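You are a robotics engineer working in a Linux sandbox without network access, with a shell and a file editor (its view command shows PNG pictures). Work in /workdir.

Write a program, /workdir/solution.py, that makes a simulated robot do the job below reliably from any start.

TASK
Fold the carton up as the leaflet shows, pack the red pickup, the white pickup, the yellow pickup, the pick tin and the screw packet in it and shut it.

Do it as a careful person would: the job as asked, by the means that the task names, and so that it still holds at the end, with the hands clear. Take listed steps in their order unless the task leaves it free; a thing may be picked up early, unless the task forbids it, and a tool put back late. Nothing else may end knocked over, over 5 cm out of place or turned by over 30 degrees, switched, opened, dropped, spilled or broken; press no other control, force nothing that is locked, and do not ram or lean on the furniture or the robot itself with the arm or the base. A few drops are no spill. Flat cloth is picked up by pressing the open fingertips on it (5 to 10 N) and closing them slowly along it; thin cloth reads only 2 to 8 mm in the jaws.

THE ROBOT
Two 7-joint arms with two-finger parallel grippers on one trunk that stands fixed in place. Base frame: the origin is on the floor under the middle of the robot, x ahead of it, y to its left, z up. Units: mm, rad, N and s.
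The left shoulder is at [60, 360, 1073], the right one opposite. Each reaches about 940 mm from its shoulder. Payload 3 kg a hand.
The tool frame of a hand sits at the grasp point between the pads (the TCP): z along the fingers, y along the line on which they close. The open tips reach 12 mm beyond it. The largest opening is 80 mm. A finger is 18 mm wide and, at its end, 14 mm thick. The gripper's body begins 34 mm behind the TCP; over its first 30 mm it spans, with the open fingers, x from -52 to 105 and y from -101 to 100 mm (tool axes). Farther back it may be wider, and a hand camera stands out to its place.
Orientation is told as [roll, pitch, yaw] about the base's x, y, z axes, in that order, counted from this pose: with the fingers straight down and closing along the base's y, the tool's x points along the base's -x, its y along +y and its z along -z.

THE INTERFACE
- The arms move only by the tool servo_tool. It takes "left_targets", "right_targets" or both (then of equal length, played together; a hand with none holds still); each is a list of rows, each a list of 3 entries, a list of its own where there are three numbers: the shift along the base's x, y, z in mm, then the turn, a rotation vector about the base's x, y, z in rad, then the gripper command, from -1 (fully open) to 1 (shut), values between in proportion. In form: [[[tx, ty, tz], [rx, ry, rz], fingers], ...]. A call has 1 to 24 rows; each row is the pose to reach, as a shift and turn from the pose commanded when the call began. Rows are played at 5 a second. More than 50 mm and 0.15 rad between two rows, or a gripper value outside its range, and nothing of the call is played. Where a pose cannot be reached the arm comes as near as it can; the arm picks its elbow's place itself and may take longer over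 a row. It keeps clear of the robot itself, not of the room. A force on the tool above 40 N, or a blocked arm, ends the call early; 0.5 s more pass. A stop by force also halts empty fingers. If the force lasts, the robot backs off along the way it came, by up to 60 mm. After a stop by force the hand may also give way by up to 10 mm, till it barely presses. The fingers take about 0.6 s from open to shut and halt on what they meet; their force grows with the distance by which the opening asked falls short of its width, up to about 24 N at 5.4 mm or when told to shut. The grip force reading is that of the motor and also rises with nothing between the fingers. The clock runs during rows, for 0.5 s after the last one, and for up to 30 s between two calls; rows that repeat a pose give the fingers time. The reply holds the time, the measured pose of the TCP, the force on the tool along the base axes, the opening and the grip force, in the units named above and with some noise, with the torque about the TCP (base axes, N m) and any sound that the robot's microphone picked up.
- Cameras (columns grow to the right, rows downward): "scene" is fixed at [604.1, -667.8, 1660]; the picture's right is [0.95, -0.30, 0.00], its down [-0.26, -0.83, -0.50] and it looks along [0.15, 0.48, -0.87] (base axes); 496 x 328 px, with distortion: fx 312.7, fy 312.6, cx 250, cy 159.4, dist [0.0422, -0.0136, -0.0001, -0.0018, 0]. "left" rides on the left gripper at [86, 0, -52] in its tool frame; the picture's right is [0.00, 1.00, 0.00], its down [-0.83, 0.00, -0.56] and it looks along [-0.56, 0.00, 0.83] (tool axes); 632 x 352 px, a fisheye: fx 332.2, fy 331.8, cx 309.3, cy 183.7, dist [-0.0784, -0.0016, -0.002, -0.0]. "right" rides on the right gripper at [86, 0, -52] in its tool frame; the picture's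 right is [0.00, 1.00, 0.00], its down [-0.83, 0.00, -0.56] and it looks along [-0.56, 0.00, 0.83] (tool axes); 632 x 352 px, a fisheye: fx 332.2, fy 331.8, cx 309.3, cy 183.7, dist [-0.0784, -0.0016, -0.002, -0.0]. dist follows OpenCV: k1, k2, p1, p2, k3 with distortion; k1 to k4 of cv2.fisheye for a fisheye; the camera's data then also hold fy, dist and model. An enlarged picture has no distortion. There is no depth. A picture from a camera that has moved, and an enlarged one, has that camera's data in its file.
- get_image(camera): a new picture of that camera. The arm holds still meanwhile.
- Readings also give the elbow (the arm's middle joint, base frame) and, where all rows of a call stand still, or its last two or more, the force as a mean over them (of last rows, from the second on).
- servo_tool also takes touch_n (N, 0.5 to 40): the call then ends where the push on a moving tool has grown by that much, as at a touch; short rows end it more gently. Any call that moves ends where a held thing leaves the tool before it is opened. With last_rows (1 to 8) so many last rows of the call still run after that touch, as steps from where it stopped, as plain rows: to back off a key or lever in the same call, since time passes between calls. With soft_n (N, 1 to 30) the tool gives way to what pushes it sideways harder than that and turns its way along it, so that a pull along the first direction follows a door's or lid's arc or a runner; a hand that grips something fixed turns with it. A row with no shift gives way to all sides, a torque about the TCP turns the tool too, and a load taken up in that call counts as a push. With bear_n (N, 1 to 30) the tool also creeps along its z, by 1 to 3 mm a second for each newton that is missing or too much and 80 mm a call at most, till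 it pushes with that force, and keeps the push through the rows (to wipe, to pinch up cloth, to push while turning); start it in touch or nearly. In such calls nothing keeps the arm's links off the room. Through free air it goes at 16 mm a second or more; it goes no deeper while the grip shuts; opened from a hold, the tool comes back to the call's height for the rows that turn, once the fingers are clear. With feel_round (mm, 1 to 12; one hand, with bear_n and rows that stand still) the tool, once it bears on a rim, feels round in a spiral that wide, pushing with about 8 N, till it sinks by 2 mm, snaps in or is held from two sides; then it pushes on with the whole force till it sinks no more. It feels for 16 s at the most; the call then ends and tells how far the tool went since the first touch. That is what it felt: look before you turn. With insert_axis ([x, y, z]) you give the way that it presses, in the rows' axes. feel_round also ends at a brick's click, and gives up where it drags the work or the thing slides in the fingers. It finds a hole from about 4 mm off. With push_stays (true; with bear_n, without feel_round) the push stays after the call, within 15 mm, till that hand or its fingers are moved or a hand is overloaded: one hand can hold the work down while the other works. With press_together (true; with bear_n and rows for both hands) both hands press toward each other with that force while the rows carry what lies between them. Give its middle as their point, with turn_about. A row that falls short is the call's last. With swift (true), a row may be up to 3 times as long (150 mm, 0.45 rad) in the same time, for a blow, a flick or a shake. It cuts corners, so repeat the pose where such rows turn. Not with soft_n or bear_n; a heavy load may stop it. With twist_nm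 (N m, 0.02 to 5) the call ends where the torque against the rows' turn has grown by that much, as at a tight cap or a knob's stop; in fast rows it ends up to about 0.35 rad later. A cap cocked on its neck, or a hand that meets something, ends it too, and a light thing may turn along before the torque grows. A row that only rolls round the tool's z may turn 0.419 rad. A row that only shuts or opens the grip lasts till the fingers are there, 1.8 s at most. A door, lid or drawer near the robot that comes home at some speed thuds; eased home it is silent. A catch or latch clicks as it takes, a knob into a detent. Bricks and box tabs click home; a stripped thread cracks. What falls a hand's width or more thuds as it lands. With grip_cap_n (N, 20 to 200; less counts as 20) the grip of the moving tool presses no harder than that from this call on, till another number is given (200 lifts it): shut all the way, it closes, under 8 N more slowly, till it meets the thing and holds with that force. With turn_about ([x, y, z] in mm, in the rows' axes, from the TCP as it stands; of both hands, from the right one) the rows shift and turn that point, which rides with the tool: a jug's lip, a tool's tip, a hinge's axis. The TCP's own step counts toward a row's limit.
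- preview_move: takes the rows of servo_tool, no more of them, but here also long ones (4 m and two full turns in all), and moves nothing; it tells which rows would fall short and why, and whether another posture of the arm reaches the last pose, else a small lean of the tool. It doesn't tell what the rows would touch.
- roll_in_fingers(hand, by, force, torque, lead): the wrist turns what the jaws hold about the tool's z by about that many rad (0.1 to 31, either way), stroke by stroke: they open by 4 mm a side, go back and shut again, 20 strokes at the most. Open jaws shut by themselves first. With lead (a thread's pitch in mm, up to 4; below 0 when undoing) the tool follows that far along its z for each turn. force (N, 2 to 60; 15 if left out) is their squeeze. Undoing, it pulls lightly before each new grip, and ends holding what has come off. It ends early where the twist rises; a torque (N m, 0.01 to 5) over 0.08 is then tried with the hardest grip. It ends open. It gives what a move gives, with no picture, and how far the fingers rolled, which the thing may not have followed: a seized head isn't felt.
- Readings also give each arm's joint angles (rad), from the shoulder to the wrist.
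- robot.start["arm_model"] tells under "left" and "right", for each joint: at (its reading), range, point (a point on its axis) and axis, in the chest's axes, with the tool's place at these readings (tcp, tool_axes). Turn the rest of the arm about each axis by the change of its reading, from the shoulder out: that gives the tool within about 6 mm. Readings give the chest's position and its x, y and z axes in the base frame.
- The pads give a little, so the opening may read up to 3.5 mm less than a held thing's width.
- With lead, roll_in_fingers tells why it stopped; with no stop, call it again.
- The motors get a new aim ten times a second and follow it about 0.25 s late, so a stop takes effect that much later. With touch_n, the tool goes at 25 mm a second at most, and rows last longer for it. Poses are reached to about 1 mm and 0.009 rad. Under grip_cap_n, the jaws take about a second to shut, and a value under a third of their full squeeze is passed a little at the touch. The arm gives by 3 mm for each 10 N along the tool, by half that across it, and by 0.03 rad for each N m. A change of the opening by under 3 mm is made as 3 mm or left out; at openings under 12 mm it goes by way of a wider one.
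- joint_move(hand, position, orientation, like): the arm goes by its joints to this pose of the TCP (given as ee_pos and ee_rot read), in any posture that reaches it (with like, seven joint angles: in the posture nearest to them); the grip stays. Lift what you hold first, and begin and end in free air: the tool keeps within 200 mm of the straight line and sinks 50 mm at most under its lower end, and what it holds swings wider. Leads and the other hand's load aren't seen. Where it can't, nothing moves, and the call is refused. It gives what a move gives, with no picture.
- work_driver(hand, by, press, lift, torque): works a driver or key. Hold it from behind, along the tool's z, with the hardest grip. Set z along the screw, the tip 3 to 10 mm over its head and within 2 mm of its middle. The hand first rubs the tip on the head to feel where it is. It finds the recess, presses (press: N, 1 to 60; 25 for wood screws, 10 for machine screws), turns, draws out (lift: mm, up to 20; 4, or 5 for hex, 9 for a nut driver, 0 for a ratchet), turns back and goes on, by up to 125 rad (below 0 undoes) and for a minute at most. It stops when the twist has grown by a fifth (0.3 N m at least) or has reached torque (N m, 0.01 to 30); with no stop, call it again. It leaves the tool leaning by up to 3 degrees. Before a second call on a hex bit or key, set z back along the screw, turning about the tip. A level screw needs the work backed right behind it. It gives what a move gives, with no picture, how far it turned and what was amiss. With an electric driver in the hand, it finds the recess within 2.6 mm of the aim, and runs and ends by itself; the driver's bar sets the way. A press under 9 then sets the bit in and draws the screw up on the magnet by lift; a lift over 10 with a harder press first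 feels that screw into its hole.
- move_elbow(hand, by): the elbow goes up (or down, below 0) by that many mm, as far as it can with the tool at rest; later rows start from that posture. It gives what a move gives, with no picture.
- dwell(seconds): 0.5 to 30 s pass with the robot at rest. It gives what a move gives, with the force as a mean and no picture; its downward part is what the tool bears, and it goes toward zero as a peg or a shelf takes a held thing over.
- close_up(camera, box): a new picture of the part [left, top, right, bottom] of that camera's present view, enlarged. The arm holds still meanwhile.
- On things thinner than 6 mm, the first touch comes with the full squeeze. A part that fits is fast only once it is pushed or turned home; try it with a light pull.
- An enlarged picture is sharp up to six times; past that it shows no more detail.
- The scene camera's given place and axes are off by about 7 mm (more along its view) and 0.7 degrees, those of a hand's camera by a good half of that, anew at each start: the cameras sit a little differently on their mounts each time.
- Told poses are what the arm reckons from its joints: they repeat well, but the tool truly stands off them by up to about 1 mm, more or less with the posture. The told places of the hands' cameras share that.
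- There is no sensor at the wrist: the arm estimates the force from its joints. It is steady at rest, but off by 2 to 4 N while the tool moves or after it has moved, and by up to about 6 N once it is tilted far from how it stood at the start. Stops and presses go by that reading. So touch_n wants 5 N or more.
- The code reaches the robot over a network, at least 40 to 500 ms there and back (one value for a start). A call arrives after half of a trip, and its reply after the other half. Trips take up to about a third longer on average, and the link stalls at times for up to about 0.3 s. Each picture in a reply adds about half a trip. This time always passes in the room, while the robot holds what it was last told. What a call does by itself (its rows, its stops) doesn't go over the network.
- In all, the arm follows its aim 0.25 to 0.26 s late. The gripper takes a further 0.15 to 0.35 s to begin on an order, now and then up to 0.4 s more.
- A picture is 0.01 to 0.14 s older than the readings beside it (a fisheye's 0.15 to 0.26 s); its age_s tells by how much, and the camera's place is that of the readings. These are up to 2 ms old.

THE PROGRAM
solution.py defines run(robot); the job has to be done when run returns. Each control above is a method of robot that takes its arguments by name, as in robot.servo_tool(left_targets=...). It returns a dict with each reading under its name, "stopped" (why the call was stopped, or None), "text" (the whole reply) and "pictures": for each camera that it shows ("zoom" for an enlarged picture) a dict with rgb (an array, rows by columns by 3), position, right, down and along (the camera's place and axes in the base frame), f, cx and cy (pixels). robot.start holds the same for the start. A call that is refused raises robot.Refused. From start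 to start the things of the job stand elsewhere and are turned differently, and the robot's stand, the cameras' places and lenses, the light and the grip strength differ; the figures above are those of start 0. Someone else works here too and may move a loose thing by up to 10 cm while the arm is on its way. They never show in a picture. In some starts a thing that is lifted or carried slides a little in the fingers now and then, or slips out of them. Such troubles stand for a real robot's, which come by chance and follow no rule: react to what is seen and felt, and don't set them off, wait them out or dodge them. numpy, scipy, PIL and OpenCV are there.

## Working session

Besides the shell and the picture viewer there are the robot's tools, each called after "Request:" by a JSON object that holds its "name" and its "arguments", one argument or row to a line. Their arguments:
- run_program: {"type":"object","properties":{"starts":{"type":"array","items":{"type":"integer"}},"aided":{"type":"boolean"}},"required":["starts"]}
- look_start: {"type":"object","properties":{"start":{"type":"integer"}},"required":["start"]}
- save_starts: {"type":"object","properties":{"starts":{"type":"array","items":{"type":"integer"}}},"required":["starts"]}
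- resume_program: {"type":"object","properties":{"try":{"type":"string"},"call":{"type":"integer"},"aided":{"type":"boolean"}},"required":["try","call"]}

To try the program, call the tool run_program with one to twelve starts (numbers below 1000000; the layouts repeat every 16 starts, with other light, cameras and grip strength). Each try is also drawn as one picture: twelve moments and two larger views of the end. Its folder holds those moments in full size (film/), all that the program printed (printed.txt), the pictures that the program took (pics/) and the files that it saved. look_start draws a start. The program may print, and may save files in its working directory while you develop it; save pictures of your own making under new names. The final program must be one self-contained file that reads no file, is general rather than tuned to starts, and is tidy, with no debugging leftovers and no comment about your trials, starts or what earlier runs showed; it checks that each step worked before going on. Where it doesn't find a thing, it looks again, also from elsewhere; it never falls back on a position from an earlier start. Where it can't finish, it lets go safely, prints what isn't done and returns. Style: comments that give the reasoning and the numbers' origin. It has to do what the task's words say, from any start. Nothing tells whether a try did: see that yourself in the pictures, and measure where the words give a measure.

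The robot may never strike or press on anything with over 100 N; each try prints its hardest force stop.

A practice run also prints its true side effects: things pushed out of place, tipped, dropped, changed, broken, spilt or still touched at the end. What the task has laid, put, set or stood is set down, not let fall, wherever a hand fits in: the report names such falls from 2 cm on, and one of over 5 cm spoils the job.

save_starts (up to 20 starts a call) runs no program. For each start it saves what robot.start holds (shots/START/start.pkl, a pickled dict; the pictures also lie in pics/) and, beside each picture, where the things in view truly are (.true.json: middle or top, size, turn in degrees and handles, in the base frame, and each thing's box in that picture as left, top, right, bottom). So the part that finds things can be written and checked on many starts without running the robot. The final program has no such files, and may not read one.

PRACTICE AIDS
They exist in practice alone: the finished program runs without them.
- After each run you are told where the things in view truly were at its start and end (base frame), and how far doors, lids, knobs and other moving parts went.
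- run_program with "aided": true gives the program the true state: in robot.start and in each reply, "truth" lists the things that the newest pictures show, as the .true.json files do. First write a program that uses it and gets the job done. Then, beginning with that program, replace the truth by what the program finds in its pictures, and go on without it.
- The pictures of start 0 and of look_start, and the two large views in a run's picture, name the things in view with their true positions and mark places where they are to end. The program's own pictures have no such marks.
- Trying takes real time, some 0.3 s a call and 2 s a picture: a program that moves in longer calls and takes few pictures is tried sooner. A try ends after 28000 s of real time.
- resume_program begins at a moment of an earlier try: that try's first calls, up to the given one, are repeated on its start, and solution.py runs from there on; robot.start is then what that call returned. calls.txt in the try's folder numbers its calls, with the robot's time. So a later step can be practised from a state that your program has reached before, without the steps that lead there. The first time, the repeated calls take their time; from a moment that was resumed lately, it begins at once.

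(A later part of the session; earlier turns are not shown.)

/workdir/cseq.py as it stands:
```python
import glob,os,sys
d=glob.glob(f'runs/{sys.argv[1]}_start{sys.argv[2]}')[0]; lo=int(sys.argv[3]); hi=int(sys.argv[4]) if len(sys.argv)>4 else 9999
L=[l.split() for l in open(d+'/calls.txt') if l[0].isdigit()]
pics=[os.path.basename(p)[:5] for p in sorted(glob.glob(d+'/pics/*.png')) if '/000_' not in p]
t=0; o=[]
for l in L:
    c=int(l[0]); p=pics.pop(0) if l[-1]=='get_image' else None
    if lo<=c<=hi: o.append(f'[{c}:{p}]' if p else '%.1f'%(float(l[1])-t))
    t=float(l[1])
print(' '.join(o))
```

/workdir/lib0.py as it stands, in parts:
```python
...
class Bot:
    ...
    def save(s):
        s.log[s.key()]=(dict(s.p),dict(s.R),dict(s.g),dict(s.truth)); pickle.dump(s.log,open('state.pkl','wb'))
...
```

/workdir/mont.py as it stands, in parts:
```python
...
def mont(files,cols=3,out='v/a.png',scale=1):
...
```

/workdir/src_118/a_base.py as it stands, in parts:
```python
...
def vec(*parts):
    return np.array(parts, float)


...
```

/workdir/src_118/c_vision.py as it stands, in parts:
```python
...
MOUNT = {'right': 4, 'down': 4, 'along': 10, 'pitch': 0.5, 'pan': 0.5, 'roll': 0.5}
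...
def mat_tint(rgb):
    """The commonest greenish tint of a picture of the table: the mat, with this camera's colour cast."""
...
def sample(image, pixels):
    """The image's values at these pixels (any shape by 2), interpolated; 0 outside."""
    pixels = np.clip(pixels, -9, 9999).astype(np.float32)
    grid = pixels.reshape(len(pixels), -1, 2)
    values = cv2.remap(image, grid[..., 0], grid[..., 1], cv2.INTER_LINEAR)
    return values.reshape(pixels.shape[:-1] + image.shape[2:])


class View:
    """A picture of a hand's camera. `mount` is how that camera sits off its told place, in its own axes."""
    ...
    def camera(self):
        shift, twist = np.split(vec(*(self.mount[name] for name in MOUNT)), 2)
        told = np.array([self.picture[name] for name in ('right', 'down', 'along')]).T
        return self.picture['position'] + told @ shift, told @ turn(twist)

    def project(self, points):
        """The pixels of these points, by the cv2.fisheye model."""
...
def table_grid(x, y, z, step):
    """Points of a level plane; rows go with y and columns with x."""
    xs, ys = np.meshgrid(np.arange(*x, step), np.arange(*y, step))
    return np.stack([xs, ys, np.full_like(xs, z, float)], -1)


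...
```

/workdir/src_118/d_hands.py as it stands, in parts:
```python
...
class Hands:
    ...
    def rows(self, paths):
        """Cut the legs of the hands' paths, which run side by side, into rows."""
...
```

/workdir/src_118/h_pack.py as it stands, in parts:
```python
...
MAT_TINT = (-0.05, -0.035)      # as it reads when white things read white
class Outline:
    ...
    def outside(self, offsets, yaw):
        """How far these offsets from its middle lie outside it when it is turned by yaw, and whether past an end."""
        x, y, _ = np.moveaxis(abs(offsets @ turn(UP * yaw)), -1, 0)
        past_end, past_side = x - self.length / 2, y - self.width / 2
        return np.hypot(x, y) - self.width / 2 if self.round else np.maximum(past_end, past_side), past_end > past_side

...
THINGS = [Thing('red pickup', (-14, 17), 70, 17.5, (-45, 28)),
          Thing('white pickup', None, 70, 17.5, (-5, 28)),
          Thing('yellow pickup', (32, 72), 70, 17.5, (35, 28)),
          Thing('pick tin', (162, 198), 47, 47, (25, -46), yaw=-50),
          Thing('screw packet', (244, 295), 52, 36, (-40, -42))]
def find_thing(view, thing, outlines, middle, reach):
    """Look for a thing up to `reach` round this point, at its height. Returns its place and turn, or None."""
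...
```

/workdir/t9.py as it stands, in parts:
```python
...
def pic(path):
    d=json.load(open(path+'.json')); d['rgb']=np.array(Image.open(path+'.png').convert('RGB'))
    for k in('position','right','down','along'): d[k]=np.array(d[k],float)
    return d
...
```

View /workdir/v/a.png

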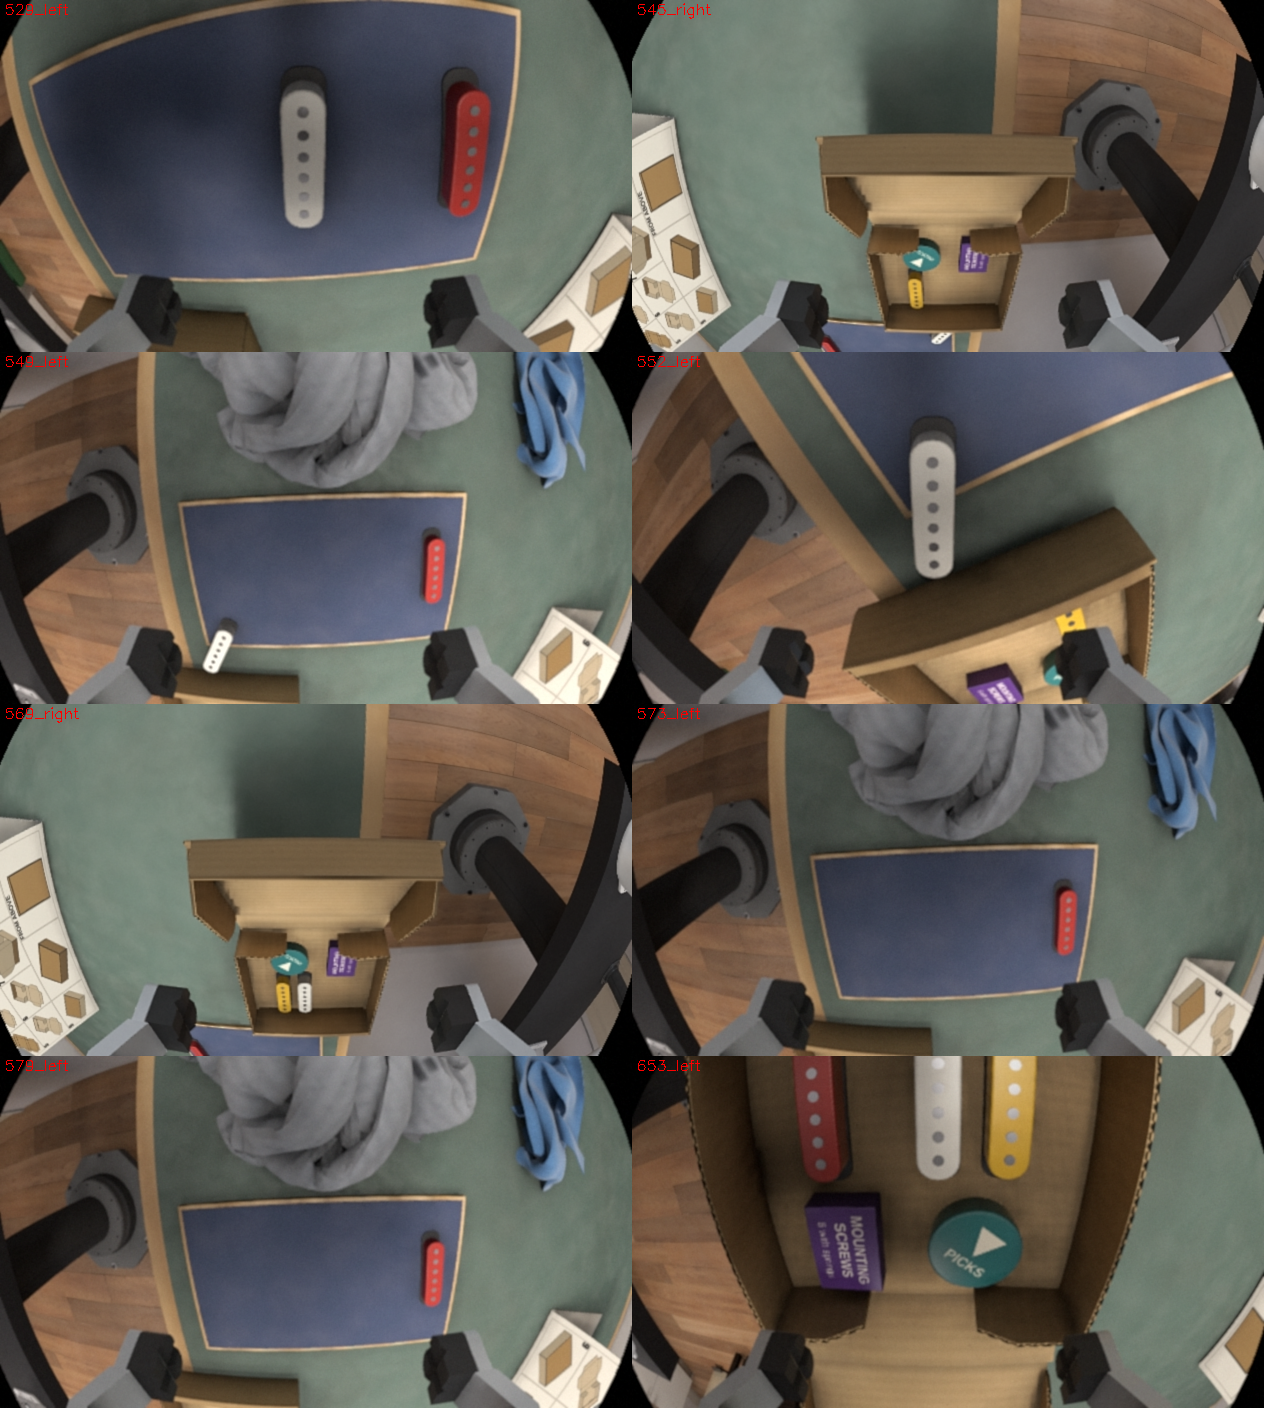

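```bash
cd /workdir && cat > t19.py <<'E'
from t9 import *
import t9
P='runs/119_start113/pics/'
first=sorted(glob.glob(P+'*_left.png'))[1][:-4]
mat=mat_tint(pic(first)['rgb']); M=dict.fromkeys(MOUNT,0.)
th=THINGS[1]; place=vec(691,-99,760.6); yaw=-90; rows=[]
for n in (573,576,579,582,585,588,591,594,653):
    v=View(pic(P+f'{n}_left'),M,mat); r=find_thing(v,th,[th,th.on_its_side],place,90)
    grid=table_grid((-141,141),(-141,141),0,1.5)+place; px=v.project(grid); seen=sample(v.valid,px)>.99
    if not seen.any(): print(n,'unseen'); continue
    tint=np.clip(sample(v.tint,px)+MAT_TINT,-.9,.9); bal=np.insert((1+tint)/(1-tint),1,1,-1)*(sample(v.rgb[...,1],px)*seen)[...,None]
    h,s,_=cv2.split(cv2.cvtColor(np.float32(bal),cv2.COLOR_RGB2HSV)); m=bal.min(2); top=th.outside(grid-place,yaw)[0]<-3
    print(n,v.camera()[0].round(),r and r[0].round(),round(t9.LAST,2),'seen',seen[top].mean().round(2),'median',np.median(m[seen]).round(),'top',np.percentile(m[top],[25,50,75]).round(),'sat',np.percentile(s[top],[25,50,75]).round(2),'tint',np.median(tint[top],0).round(3))
from mont import mont
mont([P+f'{n}_left.png' for n in (576,582,585,588,591,594)],cols=2,scale=1)
E
python3 t19.py
```

```text
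573 [ 750.  244. 1043.] None 0.6 seen 0.1 median 83.0 top [0. 0. 0.] sat [0. 0. 0.] tint [-0.05  -0.035]
576 [748. 137. 894.] None 0.6 seen 1.0 median 75.0 top [39. 42. 80.] sat [0.44 0.45 0.46] tint [ 0.108 -0.184]
579 [ 750.  245. 1043.] None 0.6 seen 0.14 median 92.0 top [0. 0. 0.] sat [0. 0. 0.] tint [-0.05  -0.035]
582 [747. 138. 893.] None 0.6 seen 1.0 median 73.0 top [38. 41. 77.] sat [0.44 0.45 0.46] tint [ 0.109 -0.184]
585 [ 751.  244. 1044.] None 0.6 seen 0.09 median 96.0 top [0. 0. 0.] sat [0. 0. 0.] tint [-0.05  -0.035]
588 [748. 140. 893.] None 0.6 seen 1.0 median 75.0 top [39. 42. 78.] sat [0.44 0.45 0.46] tint [ 0.108 -0.183]
591 [ 750.  244. 1044.] None 0.6 seen 0.11 median 92.0 top [0. 0. 0.] sat [0. 0. 0.] tint [-0.05  -0.035]
594 [748. 138. 893.] None 0.6 seen 1.0 median 75.0 top [39. 41. 82.] sat [0.44 0.45 0.46] tint [ 0.109 -0.183]
653 [657. -73. 893.] [ 655. -105.  761.] 0.7 seen 0.86 median 51.0 top [52. 64. 90.] sat [0.4  0.55 0.63] tint [ 0.11  -0.274]
```

View /workdir/v/a.png

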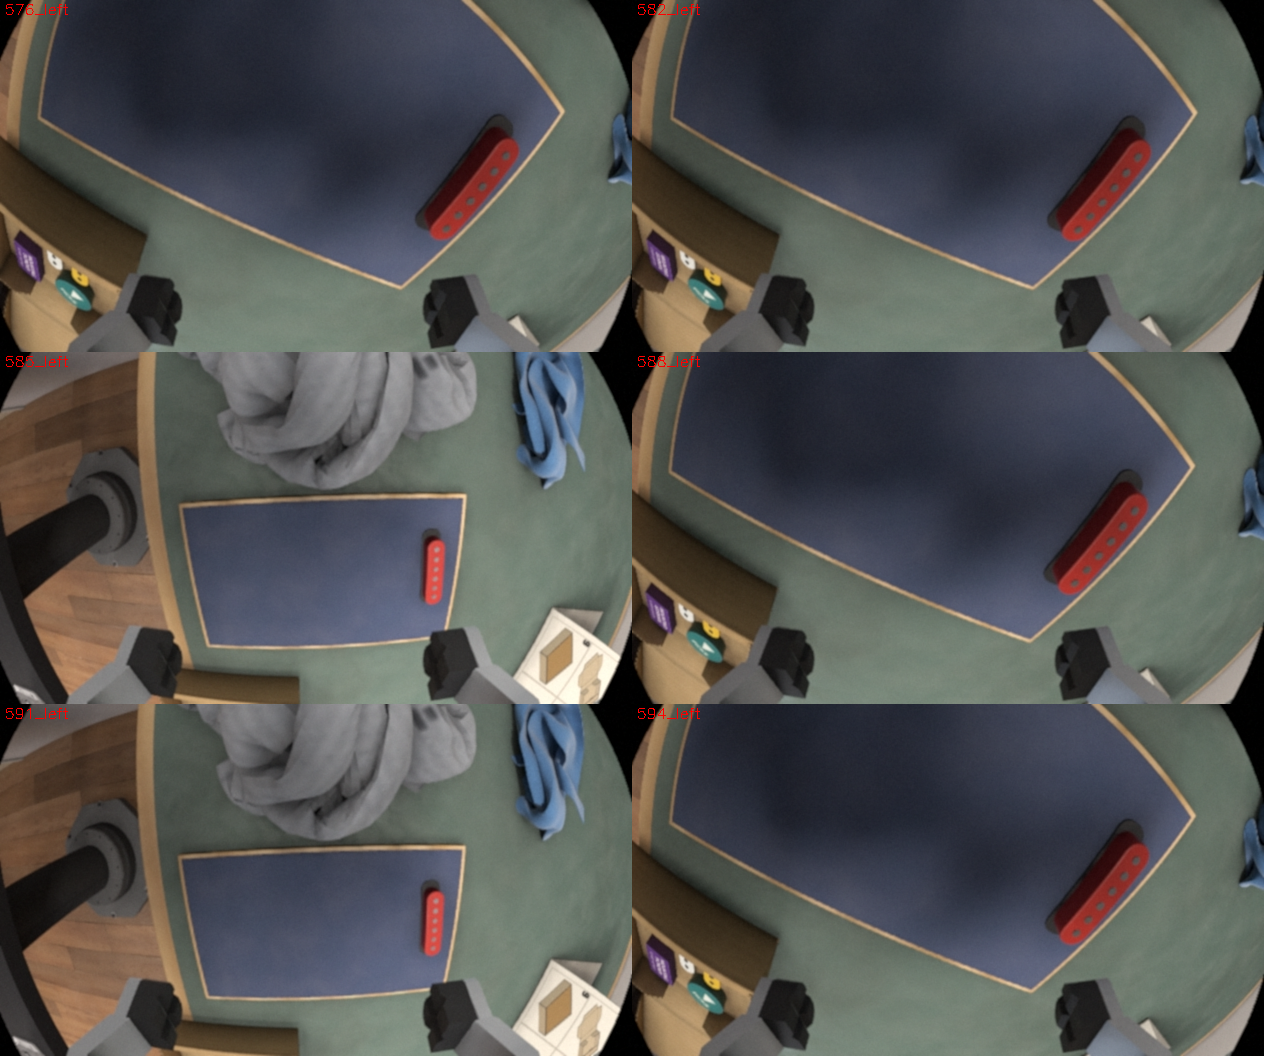

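```bash
cd /workdir && cat > t19.py <<'E'
from t9 import *
import t9
P='runs/119_start113/pics/'
first=sorted(glob.glob(P+'*_left.png'))[1][:-4]
mat=mat_tint(pic(first)['rgb']); M=dict.fromkeys(MOUNT,0.)
th=THINGS[1]; rows=[]
for n in (549,573,579,585):
    v=View(pic(P+f'{n}_left'),M,mat); mid=vec(770,130,760.6); r=find_thing(v,th,[th,th.on_its_side],mid,230); sc=t9.LAST
    grid=table_grid((-281,281),(-281,281),0,1.5)+mid; px=v.project(grid); seen=sample(v.valid,px)>.99
    tint=np.clip(sample(v.tint,px)+MAT_TINT,-.9,.9); bal=np.insert((1+tint)/(1-tint),1,1,-1)*(sample(v.rgb[...,1],px)*seen)[...,None]
    h,s,_=cv2.split(cv2.cvtColor(np.float32(bal),cv2.COLOR_RGB2HSV)); m=np.minimum(bal.min(2),255); top=th.outside(grid-r[0],r[1])[0]<-3
    u=np.median(m[seen]); u2=np.minimum(u,cv2.medianBlur(np.uint8(np.where(seen,m,u)),51))
    pale=(s<.22)&(m>1.3*u2)&(tint[...,0]>MAT_TINT[0]+.02)
    print(n,r[0].round(),r[1],round(sc,2),'median',u.round(),'local',np.median(u2[top]),'top',np.percentile(m[top],[25,50,75]).round(),'sat',np.percentile(s[top],[25,50,75]).round(2),'tint',np.median(tint[top],0).round(3))
    rows.append(np.hstack([np.clip(bal*1.3,0,255),np.dstack([pale*255]*3)]))
Image.fromarray(np.uint8(np.vstack([np.hstack(rows[:2]),np.hstack(rows[2:])]))).save('v/a.png')
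E
python3 t19.py; cat t16.py | head -60
```

```text
549 [644.   4. 761.] -117 0.91 median 94.0 local 94.0 top [221. 243. 251.] sat [0.01 0.02 0.04] tint [ 0.006 -0.007]
573 [956.   5. 761.] -57 0.67 median 80.0 local 79.95100229091273 top [132. 136. 139.] sat [0.03 0.03 0.03] tint [0.001 0.013]
579 [957.   4. 761.] -57 0.67 median 89.0 local 89.02739897882714 top [145. 150. 153.] sat [0.03 0.03 0.03] tint [0.001 0.014]
585 [956.   6. 761.] -57 0.67 median 93.0 local 92.95576781757865 top [153. 156. 160.] sat [0.03 0.03 0.03] tint [0.001 0.014]
from t9 import *
import re
from multiprocessing import Pool
cv2.setNumThreads(1)
def job(P):
    M=dict.fromkeys(MOUNT,0.); L=sorted(glob.glob(P+'/pics/*_right.png')); mat=mat_tint(pic(L[1][:-4])['rgb']); out=[]; c=None
    for f in L:
        if int(f.split('/')[-1][:3])<370: continue
        p=pic(f[:-4]); tcp=p['position']+86*np.array(p['down'])*0.83+86*0.56*np.array(p['along'])+52*(0.83*p['along']-0.56*p['down'])
        if abs(tcp[2]-990.6)>3 or abs(p['along'][2]+0.83)>.02 or p['along'][1]<.5: continue
        yaw=math.degrees(math.atan2(-p['along'][0],p['along'][1])); q=tcp+turn(UP*yaw)@vec(0,260,0)
        c=Carton.flat(q[0],q[1],740.6,yaw); c.update(LATCHED); c.update({('back ear',NEAR):93,('back ear',FAR):93,('wing',NEAR):96,('wing',FAR):96,'back':34,'flap':56})
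        v=View(p,M,mat); r,sh=Bench.interpret([v],c,{'back':(10,60)},())
        d=lambda r:(round(r['x']-c['x']),round(r['y']-c['y']),round(r['yaw']-c['yaw'],1))
        if sh<0.6:
            mv,_=search_carton(v,c,np.arange(-45,46,3),140); r2,sh2=Bench.interpret([v],mv,{'back':(10,60)},())
            out.append((f[5:].replace('/pics','')[:-10],d(r),round(sh,2),d(r2),round(sh2,2)))
        else: out.append((f[5:].replace('/pics','')[:-10],d(r),round(sh,2),None,0))
    return out
if __name__=='__main__':
    with Pool(2) as p: R=sum(p.map(job,sorted(glob.glob('runs/117_start*')+glob.glob('runs/108_start*'))),[])
    pickle.dump(R,open('/tmp/R2.pkl','wb')); print(len(R),np.percentile([r[2] for r in R],[0,1,5,25,50]))
    for r in R:
        far=lambda d:np.hypot(*d[:2])>13 or abs(d[2])>4
        if far(r[1]) or r[2]<0.4 or (r[3] and far(r[3]) and r[4]>r[2]-.05): print(*r)
```

View /workdir/v/a.png

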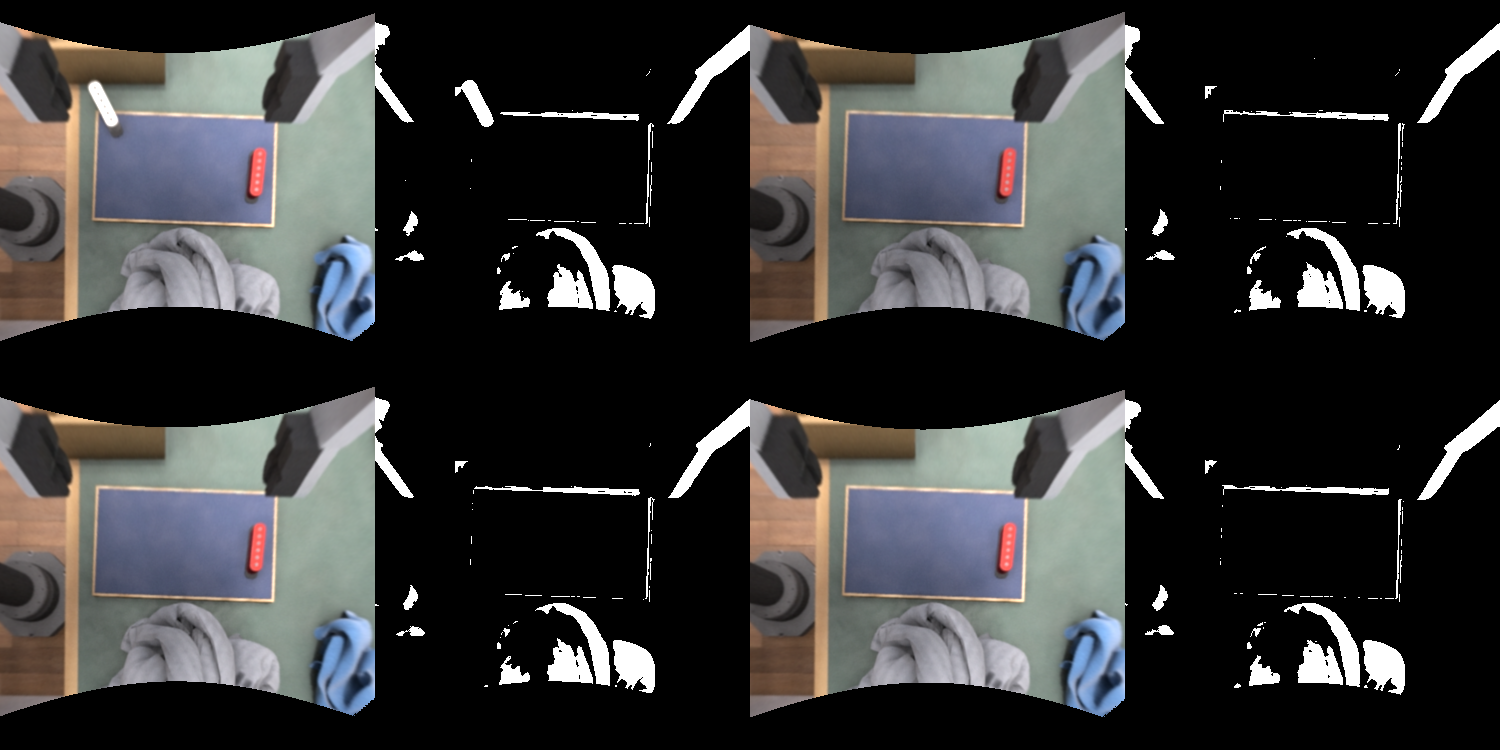

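```bash
cd /workdir && sed -n 1,75p src/c_vision.py; grep -n "finger" src/c_vision.py; cat src/z_dev.py | head -60; cat src/x_try.py; cat mk
```

```text
# ---------------------------------------------------------------- seeing

# How far a hand's camera may sit off its told place and axes: as stated, with more along its view.
MOUNT = {'right': 4, 'down': 4, 'along': 10, 'pitch': 0.5, 'pan': 0.5, 'roll': 0.5}
CARD_REDNESS = 0.14     # (R-G)/(R+G) of card less that of the green mat, in light and shade alike


def tints(rgb):
    """Red against green and blue against green; as ratios they don't change in shadows."""
    red, green, blue = np.moveaxis(rgb, -1, 0)
    return np.stack([(red - green) / (red + green + 4), (blue - green) / (blue + green + 4)], -1)


def mat_tint(rgb):
    """The commonest greenish tint of a picture of the table: the mat, with this camera's colour cast."""
    smooth = cv2.blur(rgb.astype(np.float32), (7, 7))
    tint = tints(smooth)[smooth.sum(2) > 90]
    tint = tint[(tint[:, 0] < 0) & (tint[:, 1] < 0.04)]
    if len(tint) < 2000:
        raise Trouble('the green mat is not in view')
    counts, bounds = np.histogram(tint[:, 0], 40, (-0.2, 0))
    return np.median(tint[abs(tint[:, 0] - bounds[counts.argmax()]) < 0.015], 0)


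def sample(image, pixels):
    """The image's values at these pixels (any shape by 2), interpolated; 0 outside."""
    pixels = np.clip(pixels, -9, 9999).astype(np.float32)
    grid = pixels.reshape(len(pixels), -1, 2)
    values = cv2.remap(image, grid[..., 0], grid[..., 1], cv2.INTER_LINEAR)
    return values.reshape(pixels.shape[:-1] + image.shape[2:])


class View:
    """A picture of a hand's camera. `mount` is how that camera sits off its told place, in its own axes."""

    def __init__(self, picture, mount, mat):
        self.picture, self.mount = picture, mount
        self.rgb = cv2.GaussianBlur(picture['rgb'].astype(np.float32), (0, 0), 0.7)
        self.tint = (tints(self.rgb) - mat).astype(np.float32)
        self.redness = self.tint[..., 0] / CARD_REDNESS         # 0 on the mat, 1 on card
        self.light = np.log(self.rgb.sum(2) + 30)
        rows, columns = np.indices(self.light.shape)
        inside = np.hypot(columns - picture['cx'], rows - picture['cy']) < 0.9 * picture['f']  # the lens's circle
        inside[:3] = inside[-3:] = inside[:, :3] = inside[:, -3:] = False
        self.valid = inside.astype(np.float32)

    def camera(self):
        shift, twist = np.split(vec(*(self.mount[name] for name in MOUNT)), 2)
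        told = np.array([self.picture[name] for name in ('right', 'down', 'along')]).T
        return self.picture['position'] + told @ shift, told @ turn(twist)

    def project(self, points):
        """The pixels of these points, by the cv2.fisheye model."""
        eye, axes = self.camera()
        local = (points - eye) @ axes
        aside = np.maximum(np.hypot(local[..., 0], local[..., 1]), 1e-9)
        angle = np.minimum(np.arctan2(aside, local[..., 2]), 1.5)
        spread = angle * np.polyval([*self.picture['dist'][::-1], 1], angle ** 2) / aside
        focal = vec(self.picture['f'], self.picture['fy'])
        return local[..., :2] * spread[..., None] * focal + (self.picture['cx'], self.picture['cy'])

    def cardness(self, points):
        """1 where the picture shows card at these points, -1 on the mat, 0 for grey and outside the picture."""
        pixels = self.project(points)
        return np.clip(3 * sample(self.redness, pixels) - 1.5, -1, 1) * sample(self.valid, pixels)

    def shows_mat(self, points):
        """Which points show the bare mat, and which lie in the picture at all."""
        pixels = self.project(points)
        tint = sample(cv2.blur(self.tint, (3, 3)), pixels)
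        return np.linalg.norm(tint, axis=-1) < 0.045, sample(self.valid, pixels) > 0.99


def table_grid(x, y, z, step):

# ================================================================ dev harness
import pickle, glob, copy, time
import sys,os; sys.path.insert(0,'/workdir'); import coll
QS=0; CL=12; TRACE={}
TN={'front':'front wall','top':'wall top','inner':'inner wall','back':'back wall','lid':'lid','flap':'lid flap'}
for _s,_n in((NEAR,'right'),(FAR,'left')): TN.update({('side',_s):_n+' side',('front ear',_s):_n+' front ear',('back ear',_s):_n+' back ear',('wing',_s):_n+' lid wing'})
def short(k): return k[:2].upper() if isinstance(k,str) else ''.join(w[0] for w in k[0].split()).upper()+'nf'[k[1]>0]
def qs(r): return ' '.join(h[0].upper()+'['+' '.join('%.2f'%v for v in r[h+'_joint angles'])+']' for h in(LEFT,RIGHT))
def trace(fn,step,keys): TRACE[fn]=step,[k for n in keys.split() for k in TN if short(k)==n]
class Spy:
    def __init__(s,robot): s._r=robot; s.start=robot.start; s.Refused=robot.Refused; s.n=0; s.cl=99; s.w=[]; s.truth={}; s.fresh=set(); s.eat(robot.start)
    def eat(s,r):
        T=[t for t in r.get('truth') or [] if 'centre' in t]
        if T: s.fresh={t['name'] for t in T}
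        for t in T: s.truth[t['name']]=t
        if r.get('stopped') and 'asked' not in r['stopped']: print('   STOP',r['stopped'][:110])
        for l in r.get('text','').split('\n'):
            if 'out of reach' in l or 'heard' in l or 'leant' in l: print('   NOTE',l[:170].replace('out of reach, approached as far as the arm can','short'),*([qs(r)] if 'reach' in l else []))
        if s.n and 'left_joint angles' in r:
            cl=coll.clear(np.array(r['left_joint angles']),r['left_grip_width'],np.array(r['right_joint angles']),r['right_grip_width'])
            if cl[0]<CL and abs(cl[0]-s.cl)>3: print('   near',s.n,*cl)
            s.cl=cl[0]
            w=[h for h in(LEFT,RIGHT) if abs(r[h+'_joint angles'][2])>1.1 or abs(r[h+'_joint angles'][4])>2.3]
            if w!=s.w: s.w=w; print('   wound',s.n,w,qs(r))
        return r
    def __getattr__(s,k):
        f=getattr(s._r,k)
        def g(**kw): s.n+=1; return s.eat(f(**kw))
        return g
def true_carton(spy):
    T=spy.truth
    if 'carton' not in T: return None
    c=T['carton']; d=Carton.flat(*c['centre'][:2],740,wrap(c['yaw']-180))
    for k,n in TN.items():
        if 'carton '+n in T: d[k]=T['carton '+n].get('now',0)
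    if 'carton lid' in T:
        q=d.axes.T@(vec(*T['carton lid']['centre'])-d.place(0,0,0)); e=lambda t:vec(0,-cos(t),sin(t))
        d['back']=min(np.arange(-10,100),key=lambda a:np.linalg.norm(vec(0,-86.5,1.5)+49.5*e(a)+81*e(a+d['lid'])-q))
    return d
def dev(Base):
    class Dev(Base):
        show=()
        def __init__(s,robot): s.spy=Spy(robot); s.data=[]; s.saved={}; s.seen=[]; super().__init__(s.spy); s.hook()
        def hook(s):
            H=s.hands; tg=H.together
            def together(paths,**o):
                import traceback
                w=[f.name for f in traceback.extract_stack()]; k=next((k for k in TRACE if k in w and 'travel' not in w),None)
                if not k or o: return tg(paths,**o)
                step,keys=TRACE[k]; n=len(next(iter(paths.values())))
                for i in range(0,n,step):
                    tg({h:l[i:i+step] for h,l in paths.items()}); s.report(f'{k[:5]}{min(i+step,n)}',list(paths)[-1],keys)
            H.together=together
        def report(s,tag,hand=LEFT,keys=('front','top','inner',('side',NEAR),('side',FAR),('front ear',NEAR),('front ear',FAR))):
            t=true_carton(s.spy); f=lambda v:' '.join('%.0f'%x for x in v)
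            print('  ',tag,f'e[{f(s.hands.lag(hand))}] F[{f(s.hands.force(hand))}] w{s.hands.width(hand):.0f}',*([f'{short(k)}{t[k]:.0f}' for k in keys]+['d',f([t[k]-s.carton[k] for k in('x','y','yaw')])] if t else []))
        def note(s,thing,middle,margin):
            if margin: return
            t=s.spy.truth.get(thing.name); p,yaw=s.seen_at[thing]


class Try(Closer):
    def peek(self, v, share):
        t = true_carton(self.spy); c = self.carton
        pickle.dump(dict(pic=v.picture, mount=v.mount, mat=self.mat[RIGHT], prior=dict(self.carton), true=t and dict(t)), open(f'peek_{self.spy.n}.pkl', 'wb'))
        self.report(f'peek{self.spy.n} q{share:.2f} back {c["back"]:.0f} lid {c["lid"]:.0f} /', RIGHT, K)

    def pack2(self):
        self.dropped = set(); self.pack()

    def lower_into_tray(self, thing, axes):
        if not hasattr(self, 'dropped') or thing.name in self.dropped: return super().lower_into_tray(thing, axes)
        self.dropped.add(thing.name); H = self.hands; T = self.spy.truth
        up = H.tcp[LEFT] + UP * 26; high = self.height(93)
        H.go(LEFT, to(up, mm=8))
        def at(name, d, yaw=0):
            t = T[name]; a = wrap(t['yaw'], 180) % 180
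            return [to(vec(*(vec(*t['centre']) + turn(UP * a) @ vec(*d, 0))[:2], up[2]), pointing(a - 180 + yaw))]
        def tray(x, y, yaw, z): return [to(vec(*up[:2], high)), to(vec(*self.carton.place(x, y, 0)[:2], high), self.axes(yaw)), to(self.carton.place(x, y, z))]
        legs = {'screw packet': lambda: at('yellow pickup', (10, 12)), 'yellow pickup': lambda: at('white pickup', (0, 24)),
                'pick tin': lambda: tray(56, 48, -50, 93), 'white pickup': lambda: tray(0, 108, 0, 75), 'red pickup': lambda: tray(-20, 62, -90, 93)}[thing.name]()
        H.go(LEFT, *legs, to(opening=70, wait=0.8)); print('  DROP', thing.name)
        raise Trouble('test drop')

    def shut2(self):
        self.skip = 1; self.shut()

    def tuck_flap(self):
        if getattr(self, 'skip', 0): self.skip = 0; self.hands.go(RIGHT, *[to(*self.astride(g), mm=3, deg=2.3) for g in (40, 34, 28, 22, 16, 10)]); return
        super().tuck_flap()

#!/bin/bash
# mk Class "stages"
cd /workdir; cat src/[a-x]_*.py src/z_dev.py > solution.py
cat >> solution.py <<F
def run(robot):
    ${3:-pass}
    j=dev($1)(robot); j.stages("$2")
    pickle.dump(0,open('done.pkl','wb')); print("-"*300)
F
```

```bash
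cd /workdir && sed -n 60,140p src/z_dev.py; sed -n 1,58p src/d_hands.py
```

```text
            t=s.spy.truth.get(thing.name); p,yaw=s.seen_at[thing]
            pickle.dump(dict(pic=s.seen[-1].picture,mount=dict(s.mount[LEFT]),mat=s.mat[LEFT],truth=s.spy.truth,thing=thing.name),open('it%d.pkl'%s.spy.n,'wb'))
            print(f'  thing{s.spy.n} {thing.name} {p[0]:.0f} {p[1]:.0f} {yaw:.0f} r{reach_of(p):.0f} q{LAST:.2f} in {middle[0]:.0f} {middle[1]:.0f}',*(['err %.1f %.1f %.0f z%.0f tilt%.0f'%(p[0]-t['centre'][0],p[1]-t['centre'][1],0 if thing.round else wrap(yaw-t['yaw'],180),t['centre'][2],t['tilt'])] if t else []))
        def feel_down(s,z):
            t=super().feel_down(z); s.report(f'felt {t:.1f}',LEFT,()); return t
        def view(s,hand):
            v=super().view(hand); s.seen.append(v); return v
        def observe(s,hand,point,angles,scans=(),loose=(),**o):
            prior=Carton(s.carton); s.seen=[]
            try: v=super().observe(hand,point,angles,scans,loose,**o)
            finally:
                t=true_carton(s.spy); s.data.append(dict(hand=hand,pics=[x.picture for x in s.seen],mount=dict(s.mount[hand]),mat=s.mat[hand],prior=dict(prior),scans=dict(scans),loose=list(loose),got=dict(s.carton),true=t and dict(t),stage=s.stage))
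                pickle.dump(s.data[-1],open('obs%04d.pkl'%s.spy.n,'wb')); s.data.clear()
            c=s.carton; q=fit_carton([v],c,{'x':.01},reaches=(3,))[1]
            print(f'  see{s.spy.n} {hand[0]} q{q:.2f} {c["x"]:.0f} {c["y"]:.0f} {c["yaw"]:.1f}',*(['err',*['%.1f'%(c[k]-t[k]) for k in('x','y','yaw')]] if t else []),*[f'{short(k)}{c[k]:.0f}'+(f'/{t[k]:.0f}' if t else '') for k in [*scans,*loose]],*([qs(s.hands.reading)] if QS else []))
            return v
        def state(s):
            d={k:v for k,v in s.__dict__.items() if k not in('robot','hands','spy','data','saved','seen','seen_at','slipped','let_in','to_redo')}
            d={k:(('C',dict(v)) if isinstance(v,Carton) else v) for k,v in d.items()}
            return copy.deepcopy((d,s.hands.tcp,s.hands.axes,s.hands.opening,s.hands.clicks,s.spy.truth,s.spy.n))
        def key(s): r=s.hands.reading; return (r['clock'],*r['left_ee_pos'],*r['right_ee_pos'])
        def restore(s):
            k0=np.array(s.key()); ds=lambda k:np.linalg.norm((k-k0)*[.3,1,1,1,1,1,1])
            for f in sorted(glob.glob('/workdir/runs/*/ckpt.pkl'),reverse=True):
                D=pickle.load(open(f,'rb')); k=min(D,key=ds)
                if ds(k)<1.2:
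                    d,s.hands.tcp,s.hands.axes,s.hands.opening,s.hands.clicks,tr,s.spy.n=D[k]; s.spy.truth={**tr,**s.spy.truth}
                    s.__dict__.update({k:(Carton(v[1]) if isinstance(v,tuple) and v[0]=='C' else v) for k,v in d.items()}); s.pressing=s.pressing if isinstance(s.pressing,dict) else {h:(0,163,CARD) for h in s.pressing}; print('restored',f[14:-9],s.stage); return s.stage
            D=pickle.load(open(f'/workdir/runs/{FROM[0]}/ckpt.pkl','rb')); d,*_,tr,n=[v for v in D.values() if v[0]['stage']==FROM[1]][0]
            s.spy.truth={**tr,**s.spy.truth}; s.spy.n=FROM[2]
            s.__dict__.update({k:(Carton(v[1]) if isinstance(v,tuple) and v[0]=='C' else v) for k,v in d.items()}); s.pressing={}; s.carton.update(FROM[3]); print('loosely restored'); return s.stage
        def stages(s,names):
            names=names.split()
            if s.hands.reading['clock']>0: r=s.restore(); names=names[names.index(r):] if r in names[:-1] else names
            for n in names:
                s.stage=n; s.saved[s.key()]=s.state(); pickle.dump(s.saved,open('ckpt.pkl','wb')); print(f'== {n} call {s.spy.n} t{s.hands.reading["clock"]:.0f}')
                if n=='end': break
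                try: take_step(s,getattr(s,n))
                except Trouble as t: print('TROUBLE',t); break
                if n=='survey': print('   z %.2f'%s.carton['z'],'front %.0f %.1f'%(s.front['x'],s.front['yaw']),'room %.0f'%s.room,[round(float(v),1) for v in s.mount[RIGHT].values()])
                if n=='calibrate_left': print('  ',[round(float(v),1) for v in s.mount[LEFT].values()])
    return Dev

# ---------------------------------------------------------------- the hands

TIP = 12.6              # the fingers end this far beyond the TCP
FINGER = 13.6           # a finger's end is this thick ...
HALF_FINGER = 9.0       # ... and twice this wide
OPEN = 80.0
GIVE = 0.6              # mm that the aim has to lie under a surface for each newton of push
SHOULDER = {LEFT: vec(60, 360, 0), RIGHT: vec(60, -360, 0)}
UPRIGHT_REACH = 792     # at table height with the fingers straight down, by the arm's model, with 8 mm to spare
DOWN_AXES = np.diag([-1.0, 1.0, -1.0])
MID_YAW = {LEFT: -85, RIGHT: 50}        # the middle of what each wrist can turn through over the table


class Blocked(Trouble):
    """A move was ended by too much force, or could not be reached."""


def pointing(yaw, lean_x=0, lean_y=0):
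    """Tool axes: fingers down, turned by yaw, with the wrist leaning toward +x and +y.

    At yaw 0 the jaws close along y and the camera is on the -x side; at 90 they close along x, camera at -y.
    """
    return turn(vec(-lean_y, lean_x, 0)) @ turn(UP * yaw) @ DOWN_AXES


def yaw_and_lean(hand, axes):
    """The inverse of pointing(), with the yaw counted within this wrist's range."""
    wrist = -axes[:, 2]
    lean = unit(wrist * (1, 1, 0) + 1e-12) * math.degrees(math.acos(min(wrist[2], 1)))
    upright = turn(vec(lean[1], -lean[0], 0)) @ axes @ DOWN_AXES
    yaw = math.degrees(math.atan2(upright[1, 0], upright[0, 0]))
    return vec(MID_YAW[hand] + wrap(yaw - MID_YAW[hand]), lean[0], lean[1])


def leading(axes, direction, opening=0):
    """The fingertips' corner (or the middle of their edge) that leads in this direction, from the TCP."""
    corners = np.array([axes @ vec(x, y * (opening / 2 + FINGER), TIP)
                        for x in (-HALF_FINGER, HALF_FINGER) for y in (-1, 1)])
    ahead = corners @ direction
    return corners[ahead > ahead.max() - 0.3].mean(0)


def reach_of(place):
    """How far a place is from the left shoulder, as seen from above."""
    return np.linalg.norm((place - SHOULDER[LEFT])[:2])


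def within_reach(place, reach):
    """The place, drawn toward the left shoulder if it is farther from that than `reach`."""
    return place + unit((SHOULDER[LEFT] - place) * (1, 1, 0)) * max(reach_of(place) - reach, 0)


def lean_to_reach(place):
    """The lean toward the left shoulder that gets the fingers down to this place, by the arm's model."""
    lean = np.interp(reach_of(place), (UPRIGHT_REACH, 836, 869, 884), (0, 15, 30, 42))
    return unit((SHOULDER[LEFT] - place)[:2]) * lean
```

```bash
cd /workdir && python3 cseq.py 119 113 40 135; python3 cseq.py 119 108 190 290
```

```text
1.0 [41:053_l] 3.4 1.0 [44:057_l] 3.2 1.0 [47:061_l] 4.8 2.8 3.5 1.0 [52:067_r] 3.0 5.4 5.2 2.3 1.0 [58:075_r] 2.4 3.4 2.6 1.1 1.0 [64:082_r] 2.0 3.0 1.2 0.9 [69:088_r] 4.0 5.3 5.4 3.6 3.0 0.9 [76:097_r] 2.6 1.4 1.3 1.2 1.0 [82:104_l] 2.0 2.9 1.2 1.0 [87:110_l] 4.4 5.0 1.6 2.6 0.9 3.0 1.0 1.2 1.2 1.0 [98:123_l] 3.7 3.2 5.1 4.4 2.5 2.6 1.1 1.0 [107:134_l] 2.0 1.7 3.0 1.2 1.7 [113:140_l] 4.4 5.4 5.4 5.4 2.9 1.0 [120:149_l] 3.6 5.4 5.4 1.2 3.0 0.9 [127:157_l] 1.7 1.0 [130:160_l] 3.7 5.3 5.4 2.2 2.8
3.6 2.6 1.2 [193:234_l] 6.7 3.2 2.2 1.2 3.0 1.2 [200:242_r] 3.4 6.3 5.2 2.8 1.2 [206:249_r] 1.9 1.2 [209:252_r] 3.6 5.6 5.2 2.9 1.3 [215:259_r] 1.7 2.7 1.2 [219:263_r] 5.2 4.0 2.2 3.2 5.8 4.2 5.6 1.2 1.0 4.5 1.2 [231:276_r] 3.0 1.8 1.2 [235:280_r] 6.4 3.4 5.6 2.2 5.1 1.0 3.9 1.2 [244:290_r] 4.4 2.4 1.2 [248:294_r] 6.4 1.8 3.8 5.7 2.3 4.6 1.0 5.2 2.4 1.3 [259:306_r] 1.9 1.6 1.2 [263:311_r] 3.1 5.6 1.1 5.6 2.1 5.9 3.2 1.3 1.0 3.0 1.2 [275:323_r] 2.9 1.9 1.2 [279:328_r] 3.9 4.0 5.7 2.2 5.6 3.3 1.2 1.0 3.0 1.2 [290:339_r]
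```

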